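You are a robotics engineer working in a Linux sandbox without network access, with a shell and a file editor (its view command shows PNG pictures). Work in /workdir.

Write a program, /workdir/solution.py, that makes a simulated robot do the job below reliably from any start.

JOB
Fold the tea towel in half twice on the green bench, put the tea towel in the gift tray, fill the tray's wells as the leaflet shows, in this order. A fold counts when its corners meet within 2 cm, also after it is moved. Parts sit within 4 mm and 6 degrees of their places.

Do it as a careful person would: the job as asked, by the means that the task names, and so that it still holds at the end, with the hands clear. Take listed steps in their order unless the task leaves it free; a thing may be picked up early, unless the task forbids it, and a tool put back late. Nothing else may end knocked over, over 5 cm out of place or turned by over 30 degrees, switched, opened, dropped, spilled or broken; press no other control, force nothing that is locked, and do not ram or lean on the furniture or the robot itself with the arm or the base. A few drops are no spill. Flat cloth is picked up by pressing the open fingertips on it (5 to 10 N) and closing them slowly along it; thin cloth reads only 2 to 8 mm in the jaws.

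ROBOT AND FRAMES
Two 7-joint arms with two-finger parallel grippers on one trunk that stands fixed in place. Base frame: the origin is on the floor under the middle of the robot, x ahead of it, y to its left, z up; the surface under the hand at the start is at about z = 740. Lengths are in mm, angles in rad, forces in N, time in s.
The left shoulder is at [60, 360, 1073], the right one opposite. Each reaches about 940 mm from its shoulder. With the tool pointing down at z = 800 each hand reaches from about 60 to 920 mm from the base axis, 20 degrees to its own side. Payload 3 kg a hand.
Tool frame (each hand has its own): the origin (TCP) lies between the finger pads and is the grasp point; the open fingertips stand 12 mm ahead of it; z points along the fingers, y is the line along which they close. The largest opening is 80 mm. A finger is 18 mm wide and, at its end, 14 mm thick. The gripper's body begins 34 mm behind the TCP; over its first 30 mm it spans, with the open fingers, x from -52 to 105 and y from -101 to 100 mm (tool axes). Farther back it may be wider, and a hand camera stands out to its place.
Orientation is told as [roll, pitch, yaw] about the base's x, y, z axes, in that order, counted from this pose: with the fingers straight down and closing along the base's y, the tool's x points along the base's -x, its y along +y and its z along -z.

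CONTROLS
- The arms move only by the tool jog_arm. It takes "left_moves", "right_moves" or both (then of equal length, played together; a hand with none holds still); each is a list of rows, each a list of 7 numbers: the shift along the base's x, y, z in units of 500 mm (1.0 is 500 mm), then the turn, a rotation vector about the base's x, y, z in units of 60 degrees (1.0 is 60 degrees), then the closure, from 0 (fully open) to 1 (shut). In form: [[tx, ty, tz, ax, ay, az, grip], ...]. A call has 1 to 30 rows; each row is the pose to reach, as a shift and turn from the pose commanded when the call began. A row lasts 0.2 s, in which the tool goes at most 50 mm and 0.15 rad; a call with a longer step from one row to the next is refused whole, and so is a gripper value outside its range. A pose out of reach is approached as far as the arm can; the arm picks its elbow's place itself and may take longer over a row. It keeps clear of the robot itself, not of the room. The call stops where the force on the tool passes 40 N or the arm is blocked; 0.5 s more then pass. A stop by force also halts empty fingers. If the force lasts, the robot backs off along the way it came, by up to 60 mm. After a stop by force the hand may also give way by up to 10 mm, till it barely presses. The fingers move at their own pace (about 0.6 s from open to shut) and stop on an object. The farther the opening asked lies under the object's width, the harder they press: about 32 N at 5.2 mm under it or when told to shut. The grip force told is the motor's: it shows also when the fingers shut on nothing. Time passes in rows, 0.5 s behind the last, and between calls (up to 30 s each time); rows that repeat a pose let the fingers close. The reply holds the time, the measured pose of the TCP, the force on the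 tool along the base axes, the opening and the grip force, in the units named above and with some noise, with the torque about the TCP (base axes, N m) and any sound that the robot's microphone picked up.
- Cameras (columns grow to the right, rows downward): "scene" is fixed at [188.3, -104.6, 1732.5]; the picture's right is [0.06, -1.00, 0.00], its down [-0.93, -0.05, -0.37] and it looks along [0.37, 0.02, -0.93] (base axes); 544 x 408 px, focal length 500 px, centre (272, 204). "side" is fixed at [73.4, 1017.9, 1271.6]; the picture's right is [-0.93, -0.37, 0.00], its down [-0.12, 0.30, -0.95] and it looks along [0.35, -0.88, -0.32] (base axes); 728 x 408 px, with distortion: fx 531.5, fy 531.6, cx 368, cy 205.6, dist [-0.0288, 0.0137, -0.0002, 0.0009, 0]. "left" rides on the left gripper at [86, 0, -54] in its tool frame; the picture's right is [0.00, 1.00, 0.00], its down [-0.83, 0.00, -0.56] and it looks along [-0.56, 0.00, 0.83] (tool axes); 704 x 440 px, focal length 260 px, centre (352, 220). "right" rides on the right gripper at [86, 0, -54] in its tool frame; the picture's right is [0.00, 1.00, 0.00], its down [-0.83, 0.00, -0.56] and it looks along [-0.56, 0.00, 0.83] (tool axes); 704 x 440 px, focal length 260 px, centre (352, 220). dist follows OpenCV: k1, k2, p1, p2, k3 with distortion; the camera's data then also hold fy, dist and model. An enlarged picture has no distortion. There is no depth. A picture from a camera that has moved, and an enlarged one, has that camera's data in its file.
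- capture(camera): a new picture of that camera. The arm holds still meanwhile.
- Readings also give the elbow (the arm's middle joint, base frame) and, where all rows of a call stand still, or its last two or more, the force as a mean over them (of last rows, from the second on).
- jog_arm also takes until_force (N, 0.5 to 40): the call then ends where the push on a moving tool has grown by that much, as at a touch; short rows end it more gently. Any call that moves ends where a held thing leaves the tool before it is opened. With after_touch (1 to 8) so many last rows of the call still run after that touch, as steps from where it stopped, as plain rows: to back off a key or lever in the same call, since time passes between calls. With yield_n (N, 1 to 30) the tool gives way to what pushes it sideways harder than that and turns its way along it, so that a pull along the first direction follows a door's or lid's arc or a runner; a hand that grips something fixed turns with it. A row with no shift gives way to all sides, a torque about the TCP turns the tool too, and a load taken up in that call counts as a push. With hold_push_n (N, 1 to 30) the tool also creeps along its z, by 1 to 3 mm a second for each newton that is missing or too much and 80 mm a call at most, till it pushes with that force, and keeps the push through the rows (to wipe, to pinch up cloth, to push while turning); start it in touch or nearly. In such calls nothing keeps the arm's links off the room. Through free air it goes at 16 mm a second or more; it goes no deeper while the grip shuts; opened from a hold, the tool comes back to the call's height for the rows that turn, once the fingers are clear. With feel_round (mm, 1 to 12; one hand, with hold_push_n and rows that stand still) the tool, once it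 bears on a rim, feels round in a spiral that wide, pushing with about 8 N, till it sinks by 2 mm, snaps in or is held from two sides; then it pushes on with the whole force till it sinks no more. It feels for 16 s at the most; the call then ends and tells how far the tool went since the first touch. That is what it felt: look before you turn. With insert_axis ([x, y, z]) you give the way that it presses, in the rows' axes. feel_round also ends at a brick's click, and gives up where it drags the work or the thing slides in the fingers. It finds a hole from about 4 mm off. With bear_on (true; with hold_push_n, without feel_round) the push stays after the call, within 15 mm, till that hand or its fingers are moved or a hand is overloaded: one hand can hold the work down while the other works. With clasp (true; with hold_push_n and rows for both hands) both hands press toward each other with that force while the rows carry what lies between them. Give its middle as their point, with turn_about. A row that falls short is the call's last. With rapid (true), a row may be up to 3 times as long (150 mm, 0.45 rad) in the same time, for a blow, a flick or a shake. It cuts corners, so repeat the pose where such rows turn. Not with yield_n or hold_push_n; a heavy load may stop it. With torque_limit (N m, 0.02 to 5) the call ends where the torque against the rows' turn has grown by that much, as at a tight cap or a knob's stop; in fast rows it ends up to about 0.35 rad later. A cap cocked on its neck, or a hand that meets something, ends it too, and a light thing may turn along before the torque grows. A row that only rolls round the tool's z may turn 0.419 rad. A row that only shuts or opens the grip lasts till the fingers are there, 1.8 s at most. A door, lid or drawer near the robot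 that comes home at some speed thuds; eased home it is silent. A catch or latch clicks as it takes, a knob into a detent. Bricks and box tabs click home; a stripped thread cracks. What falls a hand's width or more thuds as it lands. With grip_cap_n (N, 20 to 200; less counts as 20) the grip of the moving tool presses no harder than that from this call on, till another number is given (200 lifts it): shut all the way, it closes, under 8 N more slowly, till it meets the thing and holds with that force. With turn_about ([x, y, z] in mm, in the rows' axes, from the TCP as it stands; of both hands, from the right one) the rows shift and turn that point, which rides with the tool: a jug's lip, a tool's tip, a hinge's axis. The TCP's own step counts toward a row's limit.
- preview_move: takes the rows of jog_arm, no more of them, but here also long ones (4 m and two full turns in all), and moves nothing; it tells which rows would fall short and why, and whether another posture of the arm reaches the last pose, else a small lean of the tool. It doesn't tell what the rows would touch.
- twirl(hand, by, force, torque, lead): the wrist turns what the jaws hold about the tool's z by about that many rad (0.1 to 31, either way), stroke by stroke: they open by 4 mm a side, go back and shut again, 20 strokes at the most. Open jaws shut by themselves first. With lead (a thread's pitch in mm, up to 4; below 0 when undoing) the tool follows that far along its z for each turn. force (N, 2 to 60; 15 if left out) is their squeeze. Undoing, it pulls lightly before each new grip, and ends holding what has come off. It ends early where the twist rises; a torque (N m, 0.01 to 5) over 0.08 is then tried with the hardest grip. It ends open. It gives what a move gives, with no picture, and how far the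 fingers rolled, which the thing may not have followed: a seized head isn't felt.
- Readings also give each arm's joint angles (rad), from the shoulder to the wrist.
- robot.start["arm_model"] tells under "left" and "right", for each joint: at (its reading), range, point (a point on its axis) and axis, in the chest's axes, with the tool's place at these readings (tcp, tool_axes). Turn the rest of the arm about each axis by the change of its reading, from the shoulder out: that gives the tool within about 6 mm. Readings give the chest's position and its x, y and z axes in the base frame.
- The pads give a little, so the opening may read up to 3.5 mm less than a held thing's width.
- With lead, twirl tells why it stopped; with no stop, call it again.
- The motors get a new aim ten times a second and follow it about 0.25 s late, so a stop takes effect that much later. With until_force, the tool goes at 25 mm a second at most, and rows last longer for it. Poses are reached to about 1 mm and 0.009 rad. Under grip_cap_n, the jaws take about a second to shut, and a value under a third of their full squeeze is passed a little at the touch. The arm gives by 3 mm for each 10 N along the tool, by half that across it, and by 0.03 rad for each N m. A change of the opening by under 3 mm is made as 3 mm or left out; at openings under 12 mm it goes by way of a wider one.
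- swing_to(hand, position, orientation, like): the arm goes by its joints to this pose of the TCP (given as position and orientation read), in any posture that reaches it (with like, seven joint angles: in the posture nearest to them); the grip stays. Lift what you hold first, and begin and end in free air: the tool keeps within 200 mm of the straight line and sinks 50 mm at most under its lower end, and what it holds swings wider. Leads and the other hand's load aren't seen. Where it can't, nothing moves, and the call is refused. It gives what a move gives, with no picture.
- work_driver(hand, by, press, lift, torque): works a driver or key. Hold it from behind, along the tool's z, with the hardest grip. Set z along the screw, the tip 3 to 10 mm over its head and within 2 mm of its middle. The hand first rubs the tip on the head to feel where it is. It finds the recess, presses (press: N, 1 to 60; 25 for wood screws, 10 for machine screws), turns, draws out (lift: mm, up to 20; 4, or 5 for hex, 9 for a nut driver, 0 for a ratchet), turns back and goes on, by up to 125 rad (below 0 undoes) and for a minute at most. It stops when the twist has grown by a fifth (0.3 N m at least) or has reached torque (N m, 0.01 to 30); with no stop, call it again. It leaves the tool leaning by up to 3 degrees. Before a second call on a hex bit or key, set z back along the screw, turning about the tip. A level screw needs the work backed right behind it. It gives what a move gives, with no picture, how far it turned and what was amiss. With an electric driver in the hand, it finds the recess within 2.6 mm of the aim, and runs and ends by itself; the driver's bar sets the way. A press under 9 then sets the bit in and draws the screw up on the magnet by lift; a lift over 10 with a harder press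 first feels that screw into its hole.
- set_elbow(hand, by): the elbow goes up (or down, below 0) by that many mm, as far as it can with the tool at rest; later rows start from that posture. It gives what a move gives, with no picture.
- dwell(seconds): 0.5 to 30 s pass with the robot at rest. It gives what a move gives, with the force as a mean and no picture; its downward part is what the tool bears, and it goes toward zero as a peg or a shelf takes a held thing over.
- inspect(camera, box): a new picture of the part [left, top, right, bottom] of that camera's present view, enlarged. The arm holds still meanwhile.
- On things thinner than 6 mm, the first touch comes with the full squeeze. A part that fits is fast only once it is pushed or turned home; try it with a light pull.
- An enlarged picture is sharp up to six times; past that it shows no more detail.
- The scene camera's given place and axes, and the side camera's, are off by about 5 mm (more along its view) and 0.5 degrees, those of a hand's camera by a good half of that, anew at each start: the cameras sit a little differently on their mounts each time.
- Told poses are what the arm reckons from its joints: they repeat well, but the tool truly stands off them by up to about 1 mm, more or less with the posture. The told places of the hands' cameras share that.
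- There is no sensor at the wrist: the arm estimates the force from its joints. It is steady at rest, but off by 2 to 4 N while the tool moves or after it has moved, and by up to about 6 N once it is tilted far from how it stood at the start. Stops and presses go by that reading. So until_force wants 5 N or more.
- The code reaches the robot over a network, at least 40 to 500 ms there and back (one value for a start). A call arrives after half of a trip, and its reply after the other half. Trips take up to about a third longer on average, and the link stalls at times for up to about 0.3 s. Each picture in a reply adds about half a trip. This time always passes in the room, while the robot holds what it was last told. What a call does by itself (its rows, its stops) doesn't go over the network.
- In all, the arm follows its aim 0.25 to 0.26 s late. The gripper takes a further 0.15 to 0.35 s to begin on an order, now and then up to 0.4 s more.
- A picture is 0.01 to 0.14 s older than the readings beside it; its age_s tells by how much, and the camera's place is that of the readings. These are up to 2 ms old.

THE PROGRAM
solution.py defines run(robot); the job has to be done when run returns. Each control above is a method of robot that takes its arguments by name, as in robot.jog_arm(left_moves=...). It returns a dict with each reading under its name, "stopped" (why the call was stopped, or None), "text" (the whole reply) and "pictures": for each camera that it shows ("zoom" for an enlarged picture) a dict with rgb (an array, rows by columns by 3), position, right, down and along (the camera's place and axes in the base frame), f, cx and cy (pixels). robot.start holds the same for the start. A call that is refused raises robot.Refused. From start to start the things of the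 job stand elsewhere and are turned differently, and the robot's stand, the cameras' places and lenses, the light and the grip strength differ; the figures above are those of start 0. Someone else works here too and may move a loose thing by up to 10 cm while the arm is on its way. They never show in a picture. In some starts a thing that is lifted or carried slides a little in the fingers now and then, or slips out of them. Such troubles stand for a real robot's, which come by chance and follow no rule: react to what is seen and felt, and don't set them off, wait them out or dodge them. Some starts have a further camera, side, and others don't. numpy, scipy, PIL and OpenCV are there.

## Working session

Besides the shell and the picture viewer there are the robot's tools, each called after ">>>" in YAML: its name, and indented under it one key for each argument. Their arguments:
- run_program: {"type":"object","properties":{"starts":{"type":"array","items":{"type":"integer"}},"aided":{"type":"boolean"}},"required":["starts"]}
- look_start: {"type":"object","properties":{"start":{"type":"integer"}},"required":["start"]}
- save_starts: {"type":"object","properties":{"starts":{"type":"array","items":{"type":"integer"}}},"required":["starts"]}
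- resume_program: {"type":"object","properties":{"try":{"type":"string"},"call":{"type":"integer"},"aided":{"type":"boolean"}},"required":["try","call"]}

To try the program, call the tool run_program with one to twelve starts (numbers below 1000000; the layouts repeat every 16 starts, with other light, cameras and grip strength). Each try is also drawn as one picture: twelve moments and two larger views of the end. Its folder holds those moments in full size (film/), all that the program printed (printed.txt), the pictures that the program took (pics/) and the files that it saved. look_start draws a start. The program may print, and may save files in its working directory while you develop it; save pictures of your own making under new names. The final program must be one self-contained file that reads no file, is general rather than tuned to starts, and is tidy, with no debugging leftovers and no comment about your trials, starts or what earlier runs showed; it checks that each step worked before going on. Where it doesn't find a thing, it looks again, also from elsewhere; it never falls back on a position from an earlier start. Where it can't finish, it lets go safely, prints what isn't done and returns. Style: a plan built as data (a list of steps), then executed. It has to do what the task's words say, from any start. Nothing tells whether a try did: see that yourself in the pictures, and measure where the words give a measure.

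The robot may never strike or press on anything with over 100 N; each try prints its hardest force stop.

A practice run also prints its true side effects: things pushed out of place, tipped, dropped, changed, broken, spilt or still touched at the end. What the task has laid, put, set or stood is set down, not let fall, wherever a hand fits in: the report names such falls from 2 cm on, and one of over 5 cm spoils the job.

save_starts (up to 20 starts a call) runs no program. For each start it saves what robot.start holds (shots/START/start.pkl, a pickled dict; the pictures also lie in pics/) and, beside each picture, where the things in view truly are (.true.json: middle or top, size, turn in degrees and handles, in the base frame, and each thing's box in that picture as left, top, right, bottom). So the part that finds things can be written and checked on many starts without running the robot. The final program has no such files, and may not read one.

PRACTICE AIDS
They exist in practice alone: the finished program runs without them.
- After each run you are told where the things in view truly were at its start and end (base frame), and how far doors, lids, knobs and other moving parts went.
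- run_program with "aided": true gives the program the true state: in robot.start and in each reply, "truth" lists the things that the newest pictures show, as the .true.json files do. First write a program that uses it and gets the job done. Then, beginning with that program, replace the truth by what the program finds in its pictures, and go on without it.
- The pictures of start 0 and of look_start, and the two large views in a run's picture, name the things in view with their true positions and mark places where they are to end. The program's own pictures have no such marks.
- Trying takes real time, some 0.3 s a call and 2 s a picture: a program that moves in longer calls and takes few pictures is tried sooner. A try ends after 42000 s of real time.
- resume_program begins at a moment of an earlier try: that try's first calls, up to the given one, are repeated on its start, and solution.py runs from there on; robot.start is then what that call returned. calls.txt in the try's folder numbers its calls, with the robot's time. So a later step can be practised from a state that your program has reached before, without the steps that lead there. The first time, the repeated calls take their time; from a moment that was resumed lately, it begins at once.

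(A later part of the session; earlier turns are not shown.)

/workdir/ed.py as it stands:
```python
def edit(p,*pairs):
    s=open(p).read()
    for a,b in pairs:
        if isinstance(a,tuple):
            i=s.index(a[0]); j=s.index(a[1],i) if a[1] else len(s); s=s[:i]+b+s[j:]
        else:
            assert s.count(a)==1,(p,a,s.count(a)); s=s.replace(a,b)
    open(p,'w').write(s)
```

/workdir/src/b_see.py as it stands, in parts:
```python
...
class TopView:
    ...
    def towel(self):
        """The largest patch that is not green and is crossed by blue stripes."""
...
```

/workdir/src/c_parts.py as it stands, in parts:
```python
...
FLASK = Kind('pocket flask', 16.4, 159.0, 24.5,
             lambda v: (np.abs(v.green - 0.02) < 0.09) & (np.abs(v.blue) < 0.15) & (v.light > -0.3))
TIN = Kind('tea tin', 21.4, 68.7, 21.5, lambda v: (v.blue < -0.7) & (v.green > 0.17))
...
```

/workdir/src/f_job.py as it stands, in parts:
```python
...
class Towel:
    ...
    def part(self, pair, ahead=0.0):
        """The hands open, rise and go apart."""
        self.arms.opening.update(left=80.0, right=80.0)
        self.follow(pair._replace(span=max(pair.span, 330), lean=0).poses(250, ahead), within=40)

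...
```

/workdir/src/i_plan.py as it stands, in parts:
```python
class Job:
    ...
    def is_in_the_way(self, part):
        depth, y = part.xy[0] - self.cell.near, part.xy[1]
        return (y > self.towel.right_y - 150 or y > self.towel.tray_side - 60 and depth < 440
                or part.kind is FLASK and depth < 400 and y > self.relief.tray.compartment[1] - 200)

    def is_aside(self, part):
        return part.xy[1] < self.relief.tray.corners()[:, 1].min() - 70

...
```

```bash
cd /workdir && cat src/f_job.py src/g_fold.py
```

```text
# Where to pinch, the line along which the fingers close, their opening, the way in which
# the cloth leads from there to the other hand, and whether the fingertips stand on it.
Pinch = namedtuple('Pinch', 'spot closing opening lead on_cloth', defaults=[True])


class Pair(namedtuple('Pair', 'middle angle span lean')):
    """Both hands on a line that runs from the right to the left one, cameras outwards, leaning apart."""

    @classmethod
    def through(cls, right, left, lean, ahead=0.0):
        line = left - right
        return cls((right + left) / 2 - ahead * across(unit(line)), angle_of(line), norm(line), lean)

    @property
    def ahead(self):
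        return -across(heading(self.angle))

    def poses(self, high, ahead=0.0, tip=0.0):
        """The hands this high over the bench, shifted and with the fingers tipped across their line."""
        poses = {}
        for hand, side in zip(HANDS, (1, -1)):
            out = side * heading(self.angle)
            poses[hand] = airborne(hand, self.middle + ahead * self.ahead + out * self.span / 2, TOUCH + high,
                                   self.angle - (math.pi if hand == 'left' else 0),
                                   tip * self.ahead - self.lean * out)
        return poses


class Towel:
    """Looking at the towel and handling it; it is always laid by drawing it along as it comes down."""

    def __init__(self, cell, tray):
        self.cell, self.arms = cell, cell.arms
        near_hem = max(cell.near + np.interp(cell.near, [330, 430], [45, 35]), 305)
        self.hems = {-1: near_hem, 1: near_hem + SHORT}
        reach = SHOULDER['right'][1] + math.sqrt(REACH ** 2 - (self.hems[1] - 40 - SHOULDER['right'][0]) ** 2)
        self.tray_side = tray.corners()[:, 1].max()
        self.right_y = min(max(reach - 20, self.tray_side + 65), cell.left_edge - 530)
        self.middle = vec(near_hem + SHORT / 2, self.right_y + LONG / 2)

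    # -- looking

    def outline(self, hand, step=1.5):
        cell = self.cell
        return Outline(TopView(cell.picture(hand), (cell.near - 20, cell.right_edge),
                               (cell.near + WORK_DEPTH, cell.left_edge + 20), step=step))

    def overview(self, xy, height=420.0):
        """The outline from above, by the right hand's camera unless that hand holds the towel."""
        cell = self.cell
        if self.arms.holds('right'):
            cell.travel(left=cell.viewpoint('left', xy, height, ahead=0.45))
            return self.outline('left')
        cell.travel(opening=80, left=cell.rest_pose('left'),
                    right=cell.viewpoint('right', (xy[0], min(xy[1], self.right_y + 130)), height, ahead=0.5))
        self.arms.untwist(*HANDS)
        return self.outline('right')

    def find(self):
        """Looks from one place after another until the whole towel shows."""
        outlines = []
        for shift in (0, 0), (-60, -330), (90, 0), (90, -330):
            with contextlib.suppress(Trouble):
                outlines.append(self.overview(self.middle + shift))
                if outlines[-1].whole():
                    break
        if not outlines:
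            raise Trouble('the towel is nowhere to be seen')
        return max(outlines, key=lambda outline: outline.area)

    def close_look(self, places, yaws):
        cell = self.cell
        cell.travel(**{hand: cell.viewpoint(hand, xy, 200, yaws[hand]) for hand, xy in places.items()})
        return {hand: self.outline(hand) for hand in places}

    # -- the fingers on the cloth

    def stance(self, hand, pinch, turn=0.0):
        """The pose for a pinch, leaning only about the line along which the fingers close."""
        out = pinch.spot - SHOULDER[hand]
        side = across(pinch.closing) * math.copysign(1, across(pinch.closing) @ out)
        lean = min(0.55, max(0.0, norm(out) - REACH) / 170 / max(0.2, side @ unit(out)))
        easy = easy_yaw(hand, pinch.spot)
        if lean > 0.22:
            yaw = nearest_turn(angle_of(-side), easy)
        else:
            yaw = nearest_turn(angle_of(side), easy - np.clip(turn / 2, -0.85, 0.85), math.pi)
        return pose(pinch.spot, TOUCH + 5 + 7 * lean, yaw, side * lean)

    def press(self, strokes, push=7.0, settle=4):
        """With the fingertips pressed down, takes each hand through its shifts and openings."""
        rows = {}
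        for hand, stroke in strokes.items():
            start = self.arms.aim[hand]
            rows[hand] = [(start, self.arms.opening[hand])] * settle
            rows[hand] += [(shifted(start, *shift), opening) for shift, opening in stroke]
        return self.arms.jog(rows, hold_push_n=push)

    def pleat(self, hands, sink, rows=5, settle=4):
        """Sinks onto the cloth and closes the fingers along it, so that it rises between them."""
        self.arms.move(step=4, **{hand: shifted(self.arms.aim[hand], dz=-sink) for hand in hands})
        if self.press({hand: [(vec(0, 0), self.arms.opening[hand] * part) for part in np.linspace(1, 0, rows + 1)[1:]]
                       for hand in hands}, 10.0, settle):
            self.arms.set_jaws(0, *hands)

    def unpleat(self, hands, opening):
        """Strokes the pleats flat again and rises."""
        self.press({hand: [(vec(0, 0), opening / 2), (vec(0, 0), opening)] for hand in hands}, settle=2)
        self.arms.rise(60, *hands)

    def pinch(self, pinches, rise=0.0):
        """Pinches the cloth up; tells for each hand the yaw that has it leading inwards."""
        stances, yaws = {}, {}
        for hand, pinch in pinches.items():
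            turn = nearest_turn(angle_of(-OUTWARDS[hand]) - angle_of(pinch.lead), 0)
            stances[hand] = shifted(self.stance(hand, pinch, turn), dz=rise if pinch.on_cloth else 0)
            easy = easy_yaw(hand, self.middle + OUTWARDS[hand] * LONG / 2)
            yaws[hand] = np.clip(stances[hand][3] + turn, easy - WRIST_TRAVEL + 0.5, easy + WRIST_TRAVEL - 0.5)
            self.arms.opening[hand] = pinch.opening
        self.cell.travel(**stances)
        pressed = [hand for hand, pinch in pinches.items() if pinch.on_cloth]
        if pressed:
            self.pleat(pressed, 4, settle=4 + round(rise / 3))
        for hand in pinches.keys() - pressed:
            self.arms.move(step=2, **{hand: shifted(stances[hand], dz=-3.7)})
            self.arms.set_jaws(0, hand)
        if not all(1.4 < self.arms.width(hand) < 20 for hand in pinches):
            if len(pressed) == 2:
                self.unpleat(pressed, min(pinch.opening for pinch in pinches.values()))
            raise Trouble('the towel is not between the fingers')
        return yaws

    def check_hold(self, *hands):
        for hand in hands:
            if not self.arms.holds(hand):
                raise Trouble(f'the towel has slipped out of the {hand} hand')

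    def let_go(self, *hands):
        """Opens just above the bench and rises."""
        arms = self.arms
        hands = [hand for hand in hands if arms.opening[hand] < 80]
        if hands:
            arms.move(**{hand: at_height(arms.aim[hand], max(arms.aim[hand][2], TOUCH + 7)) for hand in hands})
            arms.set_jaws(80, *hands)
            arms.rise(50, *hands)

    # -- carrying it by its tips

    def lift(self, starts):
        rises = {}
        for hand, start in starts.items():
            here = self.arms.aim[hand]
            rises[hand] = airborne(hand, here[:2], (here[2] + start[2]) / 2, here[3])
        self.arms.go(step=40, rest=2, within=25, **{hand: [rises[hand], starts[hand]] for hand in starts})
        self.check_hold(*starts)

    def path(self, hand, end, way, length, drag):
        """The poses that lay hanging cloth of this length behind the hand."""
        profile = [(length + drag, length + 15), (length, length - 30), (length / 2, length / 2 - 18),
                   (35, 24), (0, 10)]
        return [airborne(hand, end[:2] - way * back, TOUCH + high, end[3]) for back, high in profile]

    def lay(self, hand, end, way, length, drag):
        """Lifts the towel clear and lays it, moving along way, until the hand is at end."""
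        path = self.path(hand, end, way, length, drag)
        self.lift({hand: path[0]})
        self.arms.untwist(hand)
        self.arms.go(step=30, **{hand: path[1:]})
        self.check_hold(hand)

    def stretch_and_lay(self, yaws, way, inset, longest):
        """Pulls the hanging towel taut between the hands and lays it across the bench; tells their span."""
        arms = self.arms
        span = np.clip(norm(arms.aim['left'][:2] - arms.aim['right'][:2]) - 15, 300, longest - 15)
        end, drag = vec(self.hems[way], self.right_y) + inset, min(50, 72 - inset[0])
        ends = {'right': pose(end, 0, yaws['right']), 'left': pose(end + (0, span), 0, yaws['left'])}
        self.lift({hand: self.path(hand, end, vec(way, 0), SHORT - 20, drag)[0] for hand, end in ends.items()})
        arms.move(step=10, options={'until_force': 5.5}, left=shifted(arms.aim['left'], dy=longest - span))
        self.check_hold(*HANDS)
        taut = arms.aim['left'][1] - arms.aim['right'][1]
        ends['left'][1] = ends['right'][1] + 0.96 * taut
        arms.go(step=30, within=20,
                **{hand: self.path(hand, end, vec(way, 0), SHORT - 20, drag) for hand, end in ends.items()})
        self.check_hold(*HANDS)
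        return taut

    def put_down(self):
        """Lays whatever the hands still hold on the free part of the bench and lets go."""
        arms = self.arms
        held = [hand for hand in HANDS if arms.holds(hand) and arms.aim[hand][2] > TOUCH + 25]
        self.let_go(*(hand for hand in HANDS if hand not in held))
        if len(held) == 2:
            middle = (arms.aim['left'][:2] + arms.aim['right'][:2]) / 2
            ends = {hand: arms.aim[hand][:2] - middle + (self.middle[0], max(middle[1], self.right_y + 130))
                    for hand in HANDS}
            arms.move(step=30, **{hand: [airborne(hand, ends[hand], z, arms.aim[hand][3])
                                         for z in (max(arms.aim[hand][2], 1000), TOUCH + 22)] for hand in HANDS})
        elif held:
            hand = held[0]
            self.cell.rest(HANDS[hand == 'left'])
            end = pose(self.middle + OUTWARDS[hand] * 160, 0, arms.aim[hand][3])
            start = airborne(hand, self.middle - OUTWARDS[hand] * 60, TOUCH + 420, end[3])
            arms.move(step=30, **{hand: [airborne(hand, arms.aim[hand][:2], start[2], end[3]), start,
                                         airborne(hand, end[:2], TOUCH + 20, end[3])]})
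        if any(arms.holds(hand) and arms.aim[hand][2] > TOUCH + 45 for hand in HANDS):
            arms.move(step=30, **{hand: airborne(hand, arms.aim[hand][:2], TOUCH + 40, arms.aim[hand][3])
                                  for hand in HANDS if arms.holds(hand)})
        self.let_go(*HANDS)

    # -- carrying it by a line across it

    def follow(self, *stations, **how):
        self.arms.go(**{hand: [station[hand] for station in stations] for hand in HANDS}, **how)

    def come_down(self, pair, opening):
        """From apart to where the hands all but touch the cloth."""
        wide = pair._replace(angle=max(pair.angle, 0.9), span=max(pair.span, 220))
        self.cell.travel(opening=opening, **wide.poses(200))
        self.follow(pair.poses(100), pair.poses(20), pair.poses(8), rest=1)

    def part(self, pair, ahead=0.0):
        """The hands open, rise and go apart."""
        self.arms.opening.update(left=80.0, right=80.0)
        self.follow(pair._replace(span=max(pair.span, 330), lean=0).poses(250, ahead), within=40)

    def drape(self, start, end, length, back=1):
        """Lifts the pleats, lays what hangs from them ahead (or behind: back = -1) and tips them over."""
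        def station(high, ahead, tip=0.0):
            return end.poses(high, back * ahead, back * tip)

        self.follow(start.poses(length + 20), station(length + 20, length + 50), step=35, rest=3, within=25)
        self.check_hold(*HANDS)
        self.follow(station(length - 30, length), station(length / 2 - 18, length / 2),
                    station(37, 50, 0.4), station(17, 0, 0.4), step=30)
        self.check_hold(*HANDS)
        self.arms.set_jaws(40, *HANDS)
        self.follow(station(22, -40, 0.4), station(90, -40), step=30, within=40)
        self.part(end)


class Spreader:
    """Opens the heap out between the hands, then lays it afresh and turns it over until it is flat."""

    FLAP = 80.0         # of the hem that is left lying on top when the towel is turned over

    def __init__(self, towel):
        self.towel, self.cell, self.arms = towel, towel.cell, towel.arms
        self.choices = np.random.default_rng(0)

    def spread(self, passes=30):
        towel, done, troubles = self.towel, [], 0
        for _ in range(passes):
            outline = towel.find()
            if outline.lies_flat() and norm(outline.middle - towel.middle) < 90:
                return outline
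            move = self.next_move(outline, done, troubles)
            try:
                move(outline, troubles)
                done, troubles = [] if move == self.open_out else [*done, move], 0
            except Trouble as trouble:
                print(f'While spreading the towel: {trouble}.')
                troubles += 1
                towel.put_down()
                self.cell.rest(*HANDS)
        raise Trouble('the towel does not come to lie flat')

    def next_move(self, outline, done, troubles):
        """Chooses by how the towel lies and by the moves done since it was opened out."""
        _, axis, length, width = outline.box()
        if outline.middle[1] < self.towel.tray_side + 60:
            return self.fetch
        if (troubles > 2 or len(done) > 10 or outline.area < 0.58 * LONG * SHORT or abs(axis[0]) > 0.45
                or not 395 < length < 495 or width < 195):
            return self.open_out
        if done[-1:] != [self.lay_afresh] and self.hem_is_in_front(outline):
            return self.lay_afresh
        return self.open_out if done[-2:] == [self.turn_over] * 2 else self.turn_over

    def fetch(self, outline, troubles):
        """Brings the towel back from the tray's side of the bench."""
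        self.cell.rest('left')
        spot = outline.thickest() + min(troubles, 2) * self.choices.uniform(-12, 12, 2)
        self.towel.pinch({'right': Pinch(spot, vec(0, 1), 70.0, vec(0, 1))}, 18)
        self.arms.rise(80, 'right')
        self.towel.put_down()

    # -- from a heap to a sheet

    def open_out(self, outline, troubles):
        towel = self.towel
        tips = self.sharp_tips(outline)
        tip = tips[self.choices.integers(len(tips)) if troubles else 0]
        for _ in range(3):
            self.cell.rest('right')
            taut = self.draw_diagonal(tip)
            towel.let_go('left')
            outline = towel.overview(towel.middle)
            tip = self.upper_corner(outline)
            if taut > 470 and self.turn_open(outline, tip):
                break
            towel.let_go(*HANDS)
        towel.let_go(*HANDS)

    def sharp_tips(self, outline):
        """The outline's tips that the left hand gets to, the most corner-like one first."""
        tips = {tuple(tip.round(-1)): (tip, inwards)
                for tip, inwards in (outline.tip(heading(angle)) for angle in np.arange(12) * math.pi / 6)}
        return sorted(tips.values(), key=lambda tip: 70 * outline.fill(tip[0]) - norm(tip[0] - outline.middle)
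                      + 3 * max(0, norm(tip[0] - SHOULDER['left']) - REACH)
                      + 3 * max(0, 270 - norm(tip[0] - SHOULDER['left']))
                      + 9 * max(0, self.cell.near + 10 - tip[0][0]))

    def take_tips(self, tips, rise=0.0):
        """Gathers each tip from both sides, after a close look at it."""
        looks = {hand: nearest_turn(angle_of(inwards), easy_yaw(hand, tip), math.pi)
                 for hand, (tip, inwards) in tips.items()}
        outlines = self.towel.close_look({hand: tip + 15 * inwards for hand, (tip, inwards) in tips.items()}, looks)
        pinches = {}
        for hand, (tip, inwards) in tips.items():
            tip, inwards = outlines[hand].tip(-inwards, tip, 45)
            spot, half = outlines[hand].cross_section(tip + 40 * inwards, across(inwards))
            if half >= 28:
                pinches[hand] = Pinch(spot, across(inwards), np.clip(2 * half - 22, 42, 80), inwards)
            else:
                pinches[hand] = Pinch(spot - 10 * inwards, across(inwards), 79.0, inwards, False)
        return self.towel.pinch(pinches, rise)

    def draw_diagonal(self, tip):
        """Hung from one tip, the towel ends in the opposite corner; it is stretched between the two."""
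        towel = self.towel
        yaws = self.take_tips({'left': tip}, 6)
        end = pose((towel.middle[0], towel.right_y + 490), 0, yaws['left'])
        towel.lay('left', end, vec(0, 1), 490, 40)
        self.cell.travel(right=self.cell.viewpoint('right', end[:2] - vec(0, 420), 300, 0.8))
        yaws.update(self.take_tips({'right': towel.outline('right').tip(vec(0, -1))}))
        return towel.stretch_and_lay(yaws, -1, (22, 0), 510)

    def upper_corner(self, outline):
        """Of the corners that the diagonal lay shows, the one whose stripes run on over the middle."""
        corners = [outline.tip(unit(vec(1, 0) + 0.5 * OUTWARDS[hand])) for hand in HANDS]
        upper = outline.weave(vec(self.towel.hems[-1] + 117, (corners[0][0][1] + corners[1][0][1]) / 2))
        unlike = [abs(nearest_turn(outline.weave(tip + 55 * inwards) - upper, 0, math.pi / 2))
                  for tip, inwards in corners]
        return corners[int(np.argmin([max(u, 0.14) - 1e-4 * c[0][0] for u, c in zip(unlike, corners)]))]

    def turn_open(self, outline, corner):
        """Turns the upper corner over like a page and lays the towel from its long edge, if it has one."""
        towel = self.towel
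        if corner[0][1] > towel.right_y + 240:
            tips, yaws = {'left': corner}, {'right': self.arms.aim['right'][3]}
            far_end = self.arms.aim['right'][:2] - vec(0, 35)
        else:
            tips, yaws = {'right': corner, 'left': outline.tip(vec(0, 1))}, {}
            far_end = tips['left'][0]
            towel.let_go('right')
        if norm(far_end - corner[0]) < 395:
            return False
        yaws.update(self.take_tips(tips))
        towel.stretch_and_lay(yaws, 1, (0, 20), 420)
        return True

    # -- from a sheet to a flat one

    def near_corners(self, outline):
        return {hand: outline.tip(unit(vec(-1, 0) + 0.8 * OUTWARDS[hand])) for hand in HANDS}

    def hem_is_in_front(self, outline):
        corners = self.near_corners(outline)
        hem = corners['left'][0] - corners['right'][0]
        return (395 < norm(hem) < 475 and abs(hem[0]) < 0.45 * hem[1]
                and min(tip[0] for tip, _ in corners.values()) > self.cell.near)

    def lay_afresh(self, outline, troubles):
        """Hangs the towel from its near corners, lays it again and strokes those corners out."""
        towel, corners = self.towel, self.near_corners(outline)
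        along = unit(corners['left'][0] - corners['right'][0])
        looks = {hand: nearest_turn(angle_of(across(along)), easy_yaw(hand, tip), math.pi)
                 for hand, (tip, _) in corners.items()}
        outlines = towel.close_look({hand: tip + 40 * inwards for hand, (tip, inwards) in corners.items()}, looks)
        pinches, opening = {}, 48.0 + 8 * troubles
        for hand, (tip, inwards) in corners.items():
            tip, inwards = outlines[hand].tip(-inwards, tip, 45)
            spot, _ = outlines[hand].cross_section(tip + (opening / 2 + 18) * inwards, across(inwards))
            pinches[hand] = Pinch(spot, across(inwards), opening, along if hand == 'right' else -along)
        towel.stretch_and_lay(towel.pinch(pinches), -1, (40, 30), 420)
        towel.press({hand: [(OUTWARDS[hand] * slide, opening - 6) for slide in np.linspace(0, 25, 7)] for hand in HANDS},
                    push=5.0, settle=3)
        self.arms.rise(50, *HANDS)

    def turn_over(self, outline, troubles):
        """Turns what is tucked under to the top, where it falls open as the towel is laid."""
        towel, (middle, axis, length, _) = self.towel, outline.box()
        spots, opening, body = [], 46.0 + 10 * troubles, SHORT - self.FLAP
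        for out in -axis, axis:
            on_line = outline.edges(middle + out * (length / 2 - 70), across(axis))[1] - self.FLAP * across(axis)
            spots.append(outline.edges(on_line, out)[1] - self.choices.uniform(18, 26) * out)
        pair = Pair.through(*spots, 0)
        towel.come_down(pair, opening)
        towel.pleat(HANDS, 7)
        if min(self.arms.width(hand) for hand in HANDS) < 1.4:
            towel.unpleat(HANDS, opening + 4)
            raise Trouble('the towel is not between the fingers')
        end = Pair(vec(max(self.cell.near + 70, 305) + body, towel.middle[1]), math.pi / 2, pair.span, 0)
        towel.drape(pair, end, body, -1)


class Folder:
    """Lifted by both ends of its middle line, the towel hangs in halves; so it is laid down again."""

    def __init__(self, towel):
        self.towel, self.cell, self.arms = towel, towel.cell, towel.arms
        self.first_fold = vec(max(self.cell.near + 60, 385), max(towel.tray_side + 252, 160))
        self.second_fold = vec(max(self.cell.near + 70, 400), max(towel.tray_side + 197, 70))

    def hems(self, hand):
        """How far the towel reaches to either side of a hand that stands on one of its ends."""
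        here = self.arms.aim[hand]
        ahead, aside = np.arange(35.0, 65.0), np.arange(70.0, 185.0, 0.5)
        picture, reaches = self.cell.picture(hand), []
        for side in across(heading(here[3])), -across(heading(here[3])):
            xy = here[:2] + ahead[:, None, None] * heading(here[3]) + aside[:, None] * side
            _, green, _, seen = picture.sample(xy, BENCH + 1.5)
            reaches.append(np.median(aside[np.argmax(seen & (green > 0.105), axis=1)]))
        return np.array(reaches)

    def fold_lengthwise(self, outline, inset=20):
        towel, (middle, axis, length, _) = self.towel, outline.box()
        spots = []
        for out in -axis, axis:
            centre = np.mean(outline.edges(middle + out * (length / 2 - 45), across(axis)), axis=0)
            spots.append(outline.edges(centre, out)[1] - inset * out)
        pair = Pair.through(*spots, 0, 2.5)
        towel.come_down(pair, 40)
        before = {hand: self.hems(hand) for hand in HANDS}
        towel.pleat(HANDS, 7, 2)
        drawn = np.array([before[hand] - self.hems(hand) for hand in HANDS])
        print(before, drawn)
        if drawn.min() < 8 or drawn.max() > 27 or np.ptp(drawn, axis=1).max() > 9:
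            towel.unpleat(HANDS, 46)
            raise Trouble('the pleats for the first fold are lopsided')
        towel.drape(pair, Pair(self.first_fold, 1.75, pair.span, 0), SHORT / 2)

    def fold_across(self, outline, inset=20, opening=80):
        towel, (middle, axis, _, _) = self.towel, outline.box()
        spots = [outline.edges(np.mean(outline.edges(middle + 40 * out, axis), axis=0), out)[1] - inset * out
                 for out in (across(axis), -across(axis))]
        pair = Pair.through(*spots, 0.25, 4.5)
        towel.come_down(pair, opening)
        towel.pleat(HANDS, 4.5, 2)
        towel.drape(pair, Pair(self.second_fold, math.pi / 2, pair.span, pair.lean), LONG / 2)

    def put_in_tray(self, outline, tray, inset=20, opening=70):
        towel, (middle, axis, _, _) = self.towel, outline.box()
        axis = axis * math.copysign(1, axis[0])
        spots = [outline.edges(outline.edges(middle + 50 * out, axis)[0] + (opening / 2 - 3) * axis, out)[1] - inset * out
                 for out in (-across(axis), across(axis))]
        pair = Pair.through(*spots, 0.25)
        towel.come_down(pair, opening)
        towel.pleat(HANDS, 2, 2)
        end = Pair(tray.compartment, angle_of(across(tray.along)), pair.span, pair.lean)
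        towel.follow(pair.poses(260, 90), end.poses(260, 118, 0.2), step=35, rest=2, within=35)
        towel.check_hold(*HANDS)
        towel.follow(end.poses(185, 118, 0.2), end.poses(150, 98, 0.15), end.poses(85, 34), end.poses(45, -18, 0.2),
                     end.poses(35, -50, 0.2), step=30)
        self.arms.set_jaws(40, *HANDS)
        towel.follow(end.poses(65, -75, 0.2), end.poses(110, -80), step=30, within=40)
        towel.part(end)
```

```bash
cd /workdir && cat exp/common.py exp/w1.py mk.sh lg.sh tw.py; cat exp/dbg.py | head -60
```

```text
def spy_views(robot,t):
    views=[]; pic=t.cell.picture; last={}
    def picture(h): last['p']=pic(h); return last['p']
    t.cell.picture=picture
    def keep(o,tag):
        p=last['p']; m=o.box()[0]; v=TopView(p,m-(200,265),m+(200,265),step=2.0)
        at=(p.pixels(np.dstack([v.xy,np.full(v.xy.shape[:2],742)]))-0.5).clip(-9999,9999).astype(np.float32)
        im=np.clip(cv2.remap(np.ascontiguousarray(p.rgb),at,None,cv2.INTER_LINEAR)*1.2,0,255).astype(np.uint8)[:200,:265].copy()
        if robot.cor is not None:
            for c in robot.cor: i=(c[:2]-v.low)/2; cv2.circle(im,(int(i[1]),int(i[0])),3,(255,0,0),-1)
        im=np.ascontiguousarray(im[::-1,::-1]); cv2.putText(im,f'#{robot.n} {tag}',(3,12),0,0.42,(255,255,0)); views.append(im)
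        cv2.imwrite('views.png',np.hstack(views)[...,::-1])
    return keep
class Enough(BaseException): pass
def flat(robot):
    c=robot.cor; i=np.argsort(c[:,0]); n=c[i[:2]][np.argsort(c[i[:2],1])]; f=c[i[2:]][np.argsort(c[i[2:],1])]; d=lambda a,b:norm((a-b)[:2])
    return f"N{450-d(*n):.0f} F{450-d(*f):.0f} R{320-d(n[0],f[0]):.0f} L{320-d(n[1],f[1]):.0f} z{(np.r_[n[:,2],f[:,2]]-741).astype(int).tolist()}".replace(', ',',')
def gap(robot):
    c=robot.cor; d=np.sort(np.linalg.norm(c[:,None]-c[None],axis=-1)[np.triu_indices(4,1)])
    if d[-1]>200: o=c[np.argsort(c[:,1])]; return f"GAPS {d[0]:.0f} {d[1]:.0f} "+' '.join(str((q[np.argmax(q[:,2])]-q[np.argmin(q[:,2])]).round().astype(int).tolist()) for q in (o[:2],o[2:])).replace(', ',',')
    o=c[np.argsort(c[:,2])]; return f"GAP {d[-1]:.0f} "+str((o-vec(*c.mean(0)[:2],740)).round().astype(int).tolist()).replace(', ',',')
def hook(obj,name,before=None,after=None):
    f=getattr(obj,name)
    def g(*a,**k):
        if before: before(*a,**k)
        r=f(*a,**k)
        if after: after(r,*a,**k)
        return r
    setattr(obj,name,g)
def spied(robot,cap=1e9):
    """development only: logs the steps against the truth"""
    robot=Spy(robot); global print
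    print=lambda *a:(robot.log.write(f'## #{robot.n} {robot.t:.0f}s '+' '.join(str(x) for x in a).replace('\n','').replace('array','')+'\n'),robot.log.flush())
    np.set_printoptions(precision=1,suppress=True); S={'last':'start'}
    def keep(t,o,tag):
        S['keep'](o,tag)
    def init(r,t,*a): S['keep']=spy_views(robot,t)
    hook(Towel,'__init__',after=init)
    true=lambda f:f(robot) if robot.cor is not None else ''
    def found(o,t):
        _,_,L,W=o.box(); print(f"{S['last']} {L:.0f}x{W:.0f} a{o.area/1440:.0f} k{max(o.fill(c,30) for c in o.corners()):.1f}".replace(', ',','),true(flat),'FLAT'*bool(o.lies_flat())); keep(t,o,S['last'])
        if robot.t>cap: raise Enough
    hook(Towel,'find',after=found)
    for n in 'open_out','turn_over','lay_afresh','fetch': hook(Spreader,n,before=lambda *a,n=n:S.update(last=n))
    hook(Spreader,'draw_diagonal',after=lambda r,*a:print(f' diag {r:.0f}'))
    def sized(j,fold,*a):
        S['last']=fold[4:]; print(fold[4:],np.round(j.outline.box()[2:]),true(gap)); keep(j.towel,j.outline,fold[4:])
    hook(Job,'check_size',before=sized)
    hook(Towel,'drape',before=lambda t,*a:print(' pleats',[t.arms.width(h) for h in HANDS]))
    hook(Towel,'stretch_and_lay',before=lambda t,*a:print(' pleats',[t.arms.width(h) for h in HANDS]))
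    hook(Packer,'lower',after=lambda r,k,*a:print(f' lower {k.errand.part.kind.name} {r:.1f} up{k.errand.way[:,2].max()-k.errand.pick[2]:.0f}'))
    hook(Packer,'survey',after=lambda r,k:len(r.parts)==4 or print('survey only',[p.kind.name for p in r.parts]))
    hook(Arms,'swing',after=lambda r,a,h,p:print('swing',h,np.round(a.reading[h+'_joint angles'],1)))
    return robot,S,true
def resumed(robot,near,by,cap=1e9):
    robot,S,true=spied(robot,cap); j=Job(robot); c=j.cell; c.near,c.left_edge,c.right_edge=near,by+640,by-640; c.arms.opening.update(left=80,right=80)
    T=Tray.__new__(Tray); T.strip=vec(near+170,by-382); T.along=vec(1,0); T.compartment=T.strip+(0,139); T.wells=[T.strip+(1.5-i)*WELL_PITCH*T.along for i in range(4)]
    j.tray=T; j.towel=Towel(c,T); j.spreader,j.folder=Spreader(j.towel),Folder(j.towel)
    return robot,j,true
real_run=run
def run(robot):
    robot,S,true=spied(robot,850)
    def shots(j,xy,tag):
        c=j.cell; c.travel(left=c.rest_pose('left'),right=c.viewpoint('right',xy,230,0,0.67)); c.picture('right'); robot.inspect(camera='right',box=[177,80,527,300]); print(tag,true(gap))
    hook(Folder,'put_in_tray',before=lambda f,o,t:shots(f,o.middle,'SHOT'),after=lambda r,f,o,t:shots(f,t.compartment,'TRAY'))
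    try: real_run(robot)
    except Enough: print('enough')
    except Exception: print('CRASH',traceback.format_exc()[-600:])
#!/bin/bash
cd /workdir; cat src/[a-y]_*.py exp/dbg.py exp/common.py exp/$1.py > solution.py; python -m pyflakes solution.py 2>/dev/null || python -m py_compile solution.py; date
#!/bin/bash
# lg.sh run [starts...]
cd /workdir; r=$1; shift; ds=$(ls -d runs/${r}_start*); [ $# -gt 0 ] && ds=$(for s in "$@"; do echo runs/${r}_start$s; done)
for d in $ds; do echo "= ${d##*start}"; grep '^##' $d/log.txt | cut -c4-${W:-150} | sed -e 's/While spreading the towel: /! /; s/the towel //; s/lay_afresh/LAY/; s/turn_over/TURN/; s/open_out/OPEN/' | awk '/ diag /{d=d" d"$4;next} / pleats \[/{d=d" p"$4$5;next} {sub(/ [0-9]+s/,"");print $0 d; d=""}'; done
# offline: plan parking and wells on the survey pictures of a run
from dev import *
import time,types
run=sys.argv[1]; ims=[]
for d in sorted(glob.glob(f'runs/{run}_start*')):
    r=d.split('/')[1]; near,by=bench_of(r)
    cell=types.SimpleNamespace(near=near,left_edge=by+640,right_edge=by-640,arms=None)
    caps=[l.split()[0] for l in open(d+'/log.txt') if 'capture' in l and 'look_round>take_stock' in l]
    ps=[P(pic_at(r,c)) for c in caps]; low,high=vec(near+4,by-632),vec(near+700,by+632)
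    tray=Tray(ps,low,high); R=Relief(ps,low,high,tray,find_parts(ps,low,high,tray))
    j=Job.__new__(Job); j.cell=cell; K=j.packer=Packer(cell); j.relief=R; j.take_stock=lambda:R; out=[]
    im=np.dstack([np.clip((R.without(None)-740)*2,0,255).astype(np.uint8)]*3).copy(); t0=time.time()
    def bring(R_,e):
        R.parts[[p is e.part for p in R.parts].index(True)]=Part(e.part.kind,e.place[:2].copy(),TRAY_FLOOR if tray.covers(e.place[:2]) else BENCH)
        up_=e.way[:,2]-e.pick[2]; far=max(norm(p[:2]-SHOULDER['right']-170*p[4:]) for p in e.way)
        out.append(f"{e.part.kind.name[-3:]}:{up_.max():.0f}/{(up_>18).sum()}"+(f"t{e.pick[4:]@heading(e.pick[3]):.1f}" if norm(e.pick[4:])>.01 else '')+(f"y{e.pick[3]:.1f},{e.place[3]:.1f}" if max(abs(e.pick[3]),abs(e.place[3]))>.5 else '')+(f" FAR{far:.0f}" if far>790 else ''))
        for p,u in zip(e.way,up_): mark(im,R.view,p[:2],(255,0,0) if u>18 else (0,255,0),1)
        mark(im,R.view,e.place[:2],(255,255,0),6)
    K.bring=bring; K.lower=K.release=lambda *a:0; K.seat=lambda R_,e,w:bring(R_,e)
    try:
        j.clear_bench(); out.append('|')
        for w in range(4): j.fill_well(w)
    except Trouble as e: out.append(str(e))
    print(r[9:],near,len(R.parts),f'{time.time()-t0:.0f}s',*out); ims.append(up(cv2.resize(im[:150,:200],None,fx=2,fy=2),r[9:]))
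ims+=[ims[0]*0]*(-len(ims)%4); cv2.imwrite('v/a.png',np.vstack([np.hstack(ims[i:i+4]) for i in range(0,len(ims),4)])[...,::-1])

import traceback
class Spy:
    """development only: logs every call"""
    def __init__(s,robot):
        s.r=robot; s.Refused=robot.Refused; s.t=0; s.start=robot.start; s.n=0; s.log=open('log.txt','w'); s.cor=None; s.T={}; s.note(robot.start,'start')
    def note(s,l,name):
        f=lambda v:'['+' '.join(f'{x:.0f}' for x in v)+']'
        st=[x.name for x in traceback.extract_stack()[4:-2] if x.name not in('jog','move','go','call','run','picture','<lambda>','g','real_run')]
        t=f"{s.n} {name} {'>'.join(st[-3:])}"
        s.t=l.get('time',s.t)
        if 'time' in l: t+=f" t={l['time']:.0f} {l['stopped'] or ''}"+''.join(f" | {h[0]} {f(l[h+'_position'])} F{f(l[h+'_ft_force'])} w{l[h+'_width']} J{','.join(f'{x:.1f}' for x in np.array(l[h+'_joint angles'])[[0,1,2,4,6]])}" for h in ('left','right'))
        if 'out of reach' in l.get('text',''): t+=' REACH '+' '.join(x for x in l['text'].split('\n') if 'out of reach' in x)[:200]
        tt={}
        for th in l.get('truth',[]) or []:
            tt.setdefault(th['name'],[]).append(th)
            if th['name']=='tea towel':
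                c=np.array(th['own_corners'])
                if s.cor is None or np.abs(c-s.cor).max()>1: t+='\n      '+' '.join(f(x) for x in c)+f" open {th['lies_open']} top {th['top_z']}"
                s.cor=c; s.open=th['lies_open']
        s.T.update(tt)
        s.log.write(t+'\n'); s.log.flush()
    def __getattr__(s,name):
        def call(**k):
            s.n+=1; l=getattr(s.r,name)(**k); s.note(l,name); return l
        return call
    def say(s,tag):
        c=s.cor
        t=f"#{s.n} {tag} open {s.open} z{c[:,2].astype(int)-740} sides {[round(norm(c[i]-c[(i+1)%4])) for i in range(4)]} diag {round(norm(c[0]-c[2]))} {round(norm(c[1]-c[3]))}"
        print(t); s.log.write(t+'\n'); s.log.flush()
```

```bash
cd /workdir && python - <<'E'
from ed import edit
edit('src/i_plan.py',("""        return (y > self.towel.right_y - 150 or y > self.towel.tray_side - 60 and depth < 440
                or part.kind is FLASK and depth < 400 and y > self.relief.tray.compartment[1] - 200)
""","""        return (y > self.towel.right_y - 150 or y > self.towel.tray_side - 60 and depth < 440
                or part.kind is FLASK and depth < 400 and y > self.relief.tray.compartment[1] - 200
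                or part.kind is TIN and not self.is_aside(part))
"""))
E
python tw.py 062
```

```text
32 330.0 4 4s ask:7/0 tin:7/0y0.5,0.5 cup:7/0 | ask:48/6 tin:48/7t0.3 cup:48/6 cup:48/7
33 330.0 4 2s tin:7/0 cup:7/0 ask:7/0 | ask:48/7 tin:48/7t0.4 cup:48/7 cup:48/7
34 430.0 4 2s tin:7/0 cup:7/0t0.2y0.5,0.5 cup:7/0t0.4y0.5,0.5 | ask:48/6t0.5 tin:48/7t0.4 cup:48/7 cup:48/6
35 430.0 4 2s tin:7/0 ask:7/0t0.2 cup:7/0y0.5,0.5 | ask:48/7 tin:48/6t0.4 cup:48/7 cup:48/7t0.6
36 230.0 4 3s tin:16/0 ask:7/0 cup:7/0 | ask:48/6 tin:48/6t0.4 cup:48/7 cup:48/7t-0.4
37 380.0 4 5s tin:7/0t0.5 ask:7/0 cup:7/0 cup:7/0 | ask:48/7 tin:48/6t0.3 cup:48/7 cup:48/7
39 280.0 4 2s ask:7/0 tin:7/0 cup:7/0 cup:7/0 | ask:48/6 tin:48/6t0.3 cup:48/7 cup:48/7t-0.2
41 430.0 4 2s ask:7/0 tin:7/0t0.4y-0.5,-0.5 cup:7/0 cup:7/0 | ask:48/14 tin:48/7t0.3 cup:48/6 cup:48/7
42 280.0 4 2s cup:7/0 tin:7/0 ask:7/0 | ask:48/7 tin:48/7t0.4y-0.6,-0.0 cup:48/7 cup:48/7
44 280.0 4 2s tin:7/0 cup:7/0 ask:7/0 cup:7/0 | ask:48/7 tin:48/6t0.3 cup:48/6 cup:48/7t-0.2
46 380.0 4 2s ask:7/0 tin:7/0y0.5,0.5 cup:7/0t0.5 cup:7/0 | ask:48/7 tin:48/7t0.4 cup:48/7 cup:48/7
47 330.0 4 2s tin:7/0 ask:7/0 cup:7/0y0.5,0.5 cup:7/0 | ask:48/7 tin:48/6t0.3 cup:48/6 cup:48/6
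```

View /workdir/v/a.png

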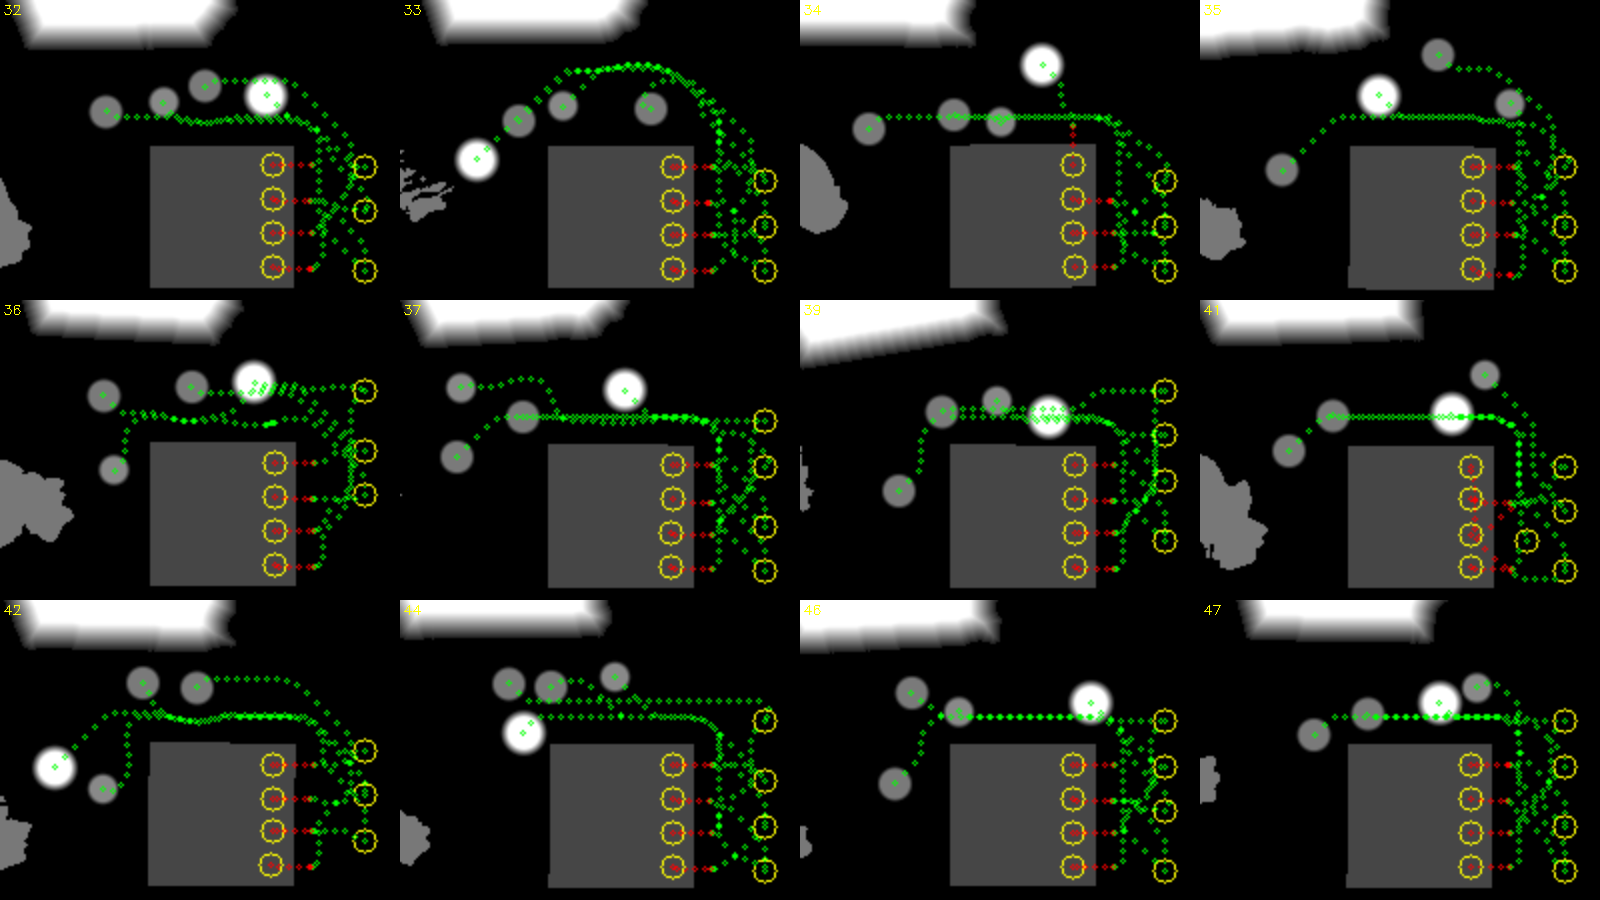

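```bash
cd /workdir && sed -i 's/spied(robot,850)/spied(robot,1150)/' exp/w1.py && ./mk.sh m1 && python mock.py "[(510,330,300,430,0)]*5+[(510,330,324,455,0)]" | tail -5; ./mk.sh w1; mkdir -p old/src_067 && cp src/*.py old/src_067/
```

```text
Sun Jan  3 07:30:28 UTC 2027
mock ok 175.30000000000004
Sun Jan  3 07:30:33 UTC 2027
```

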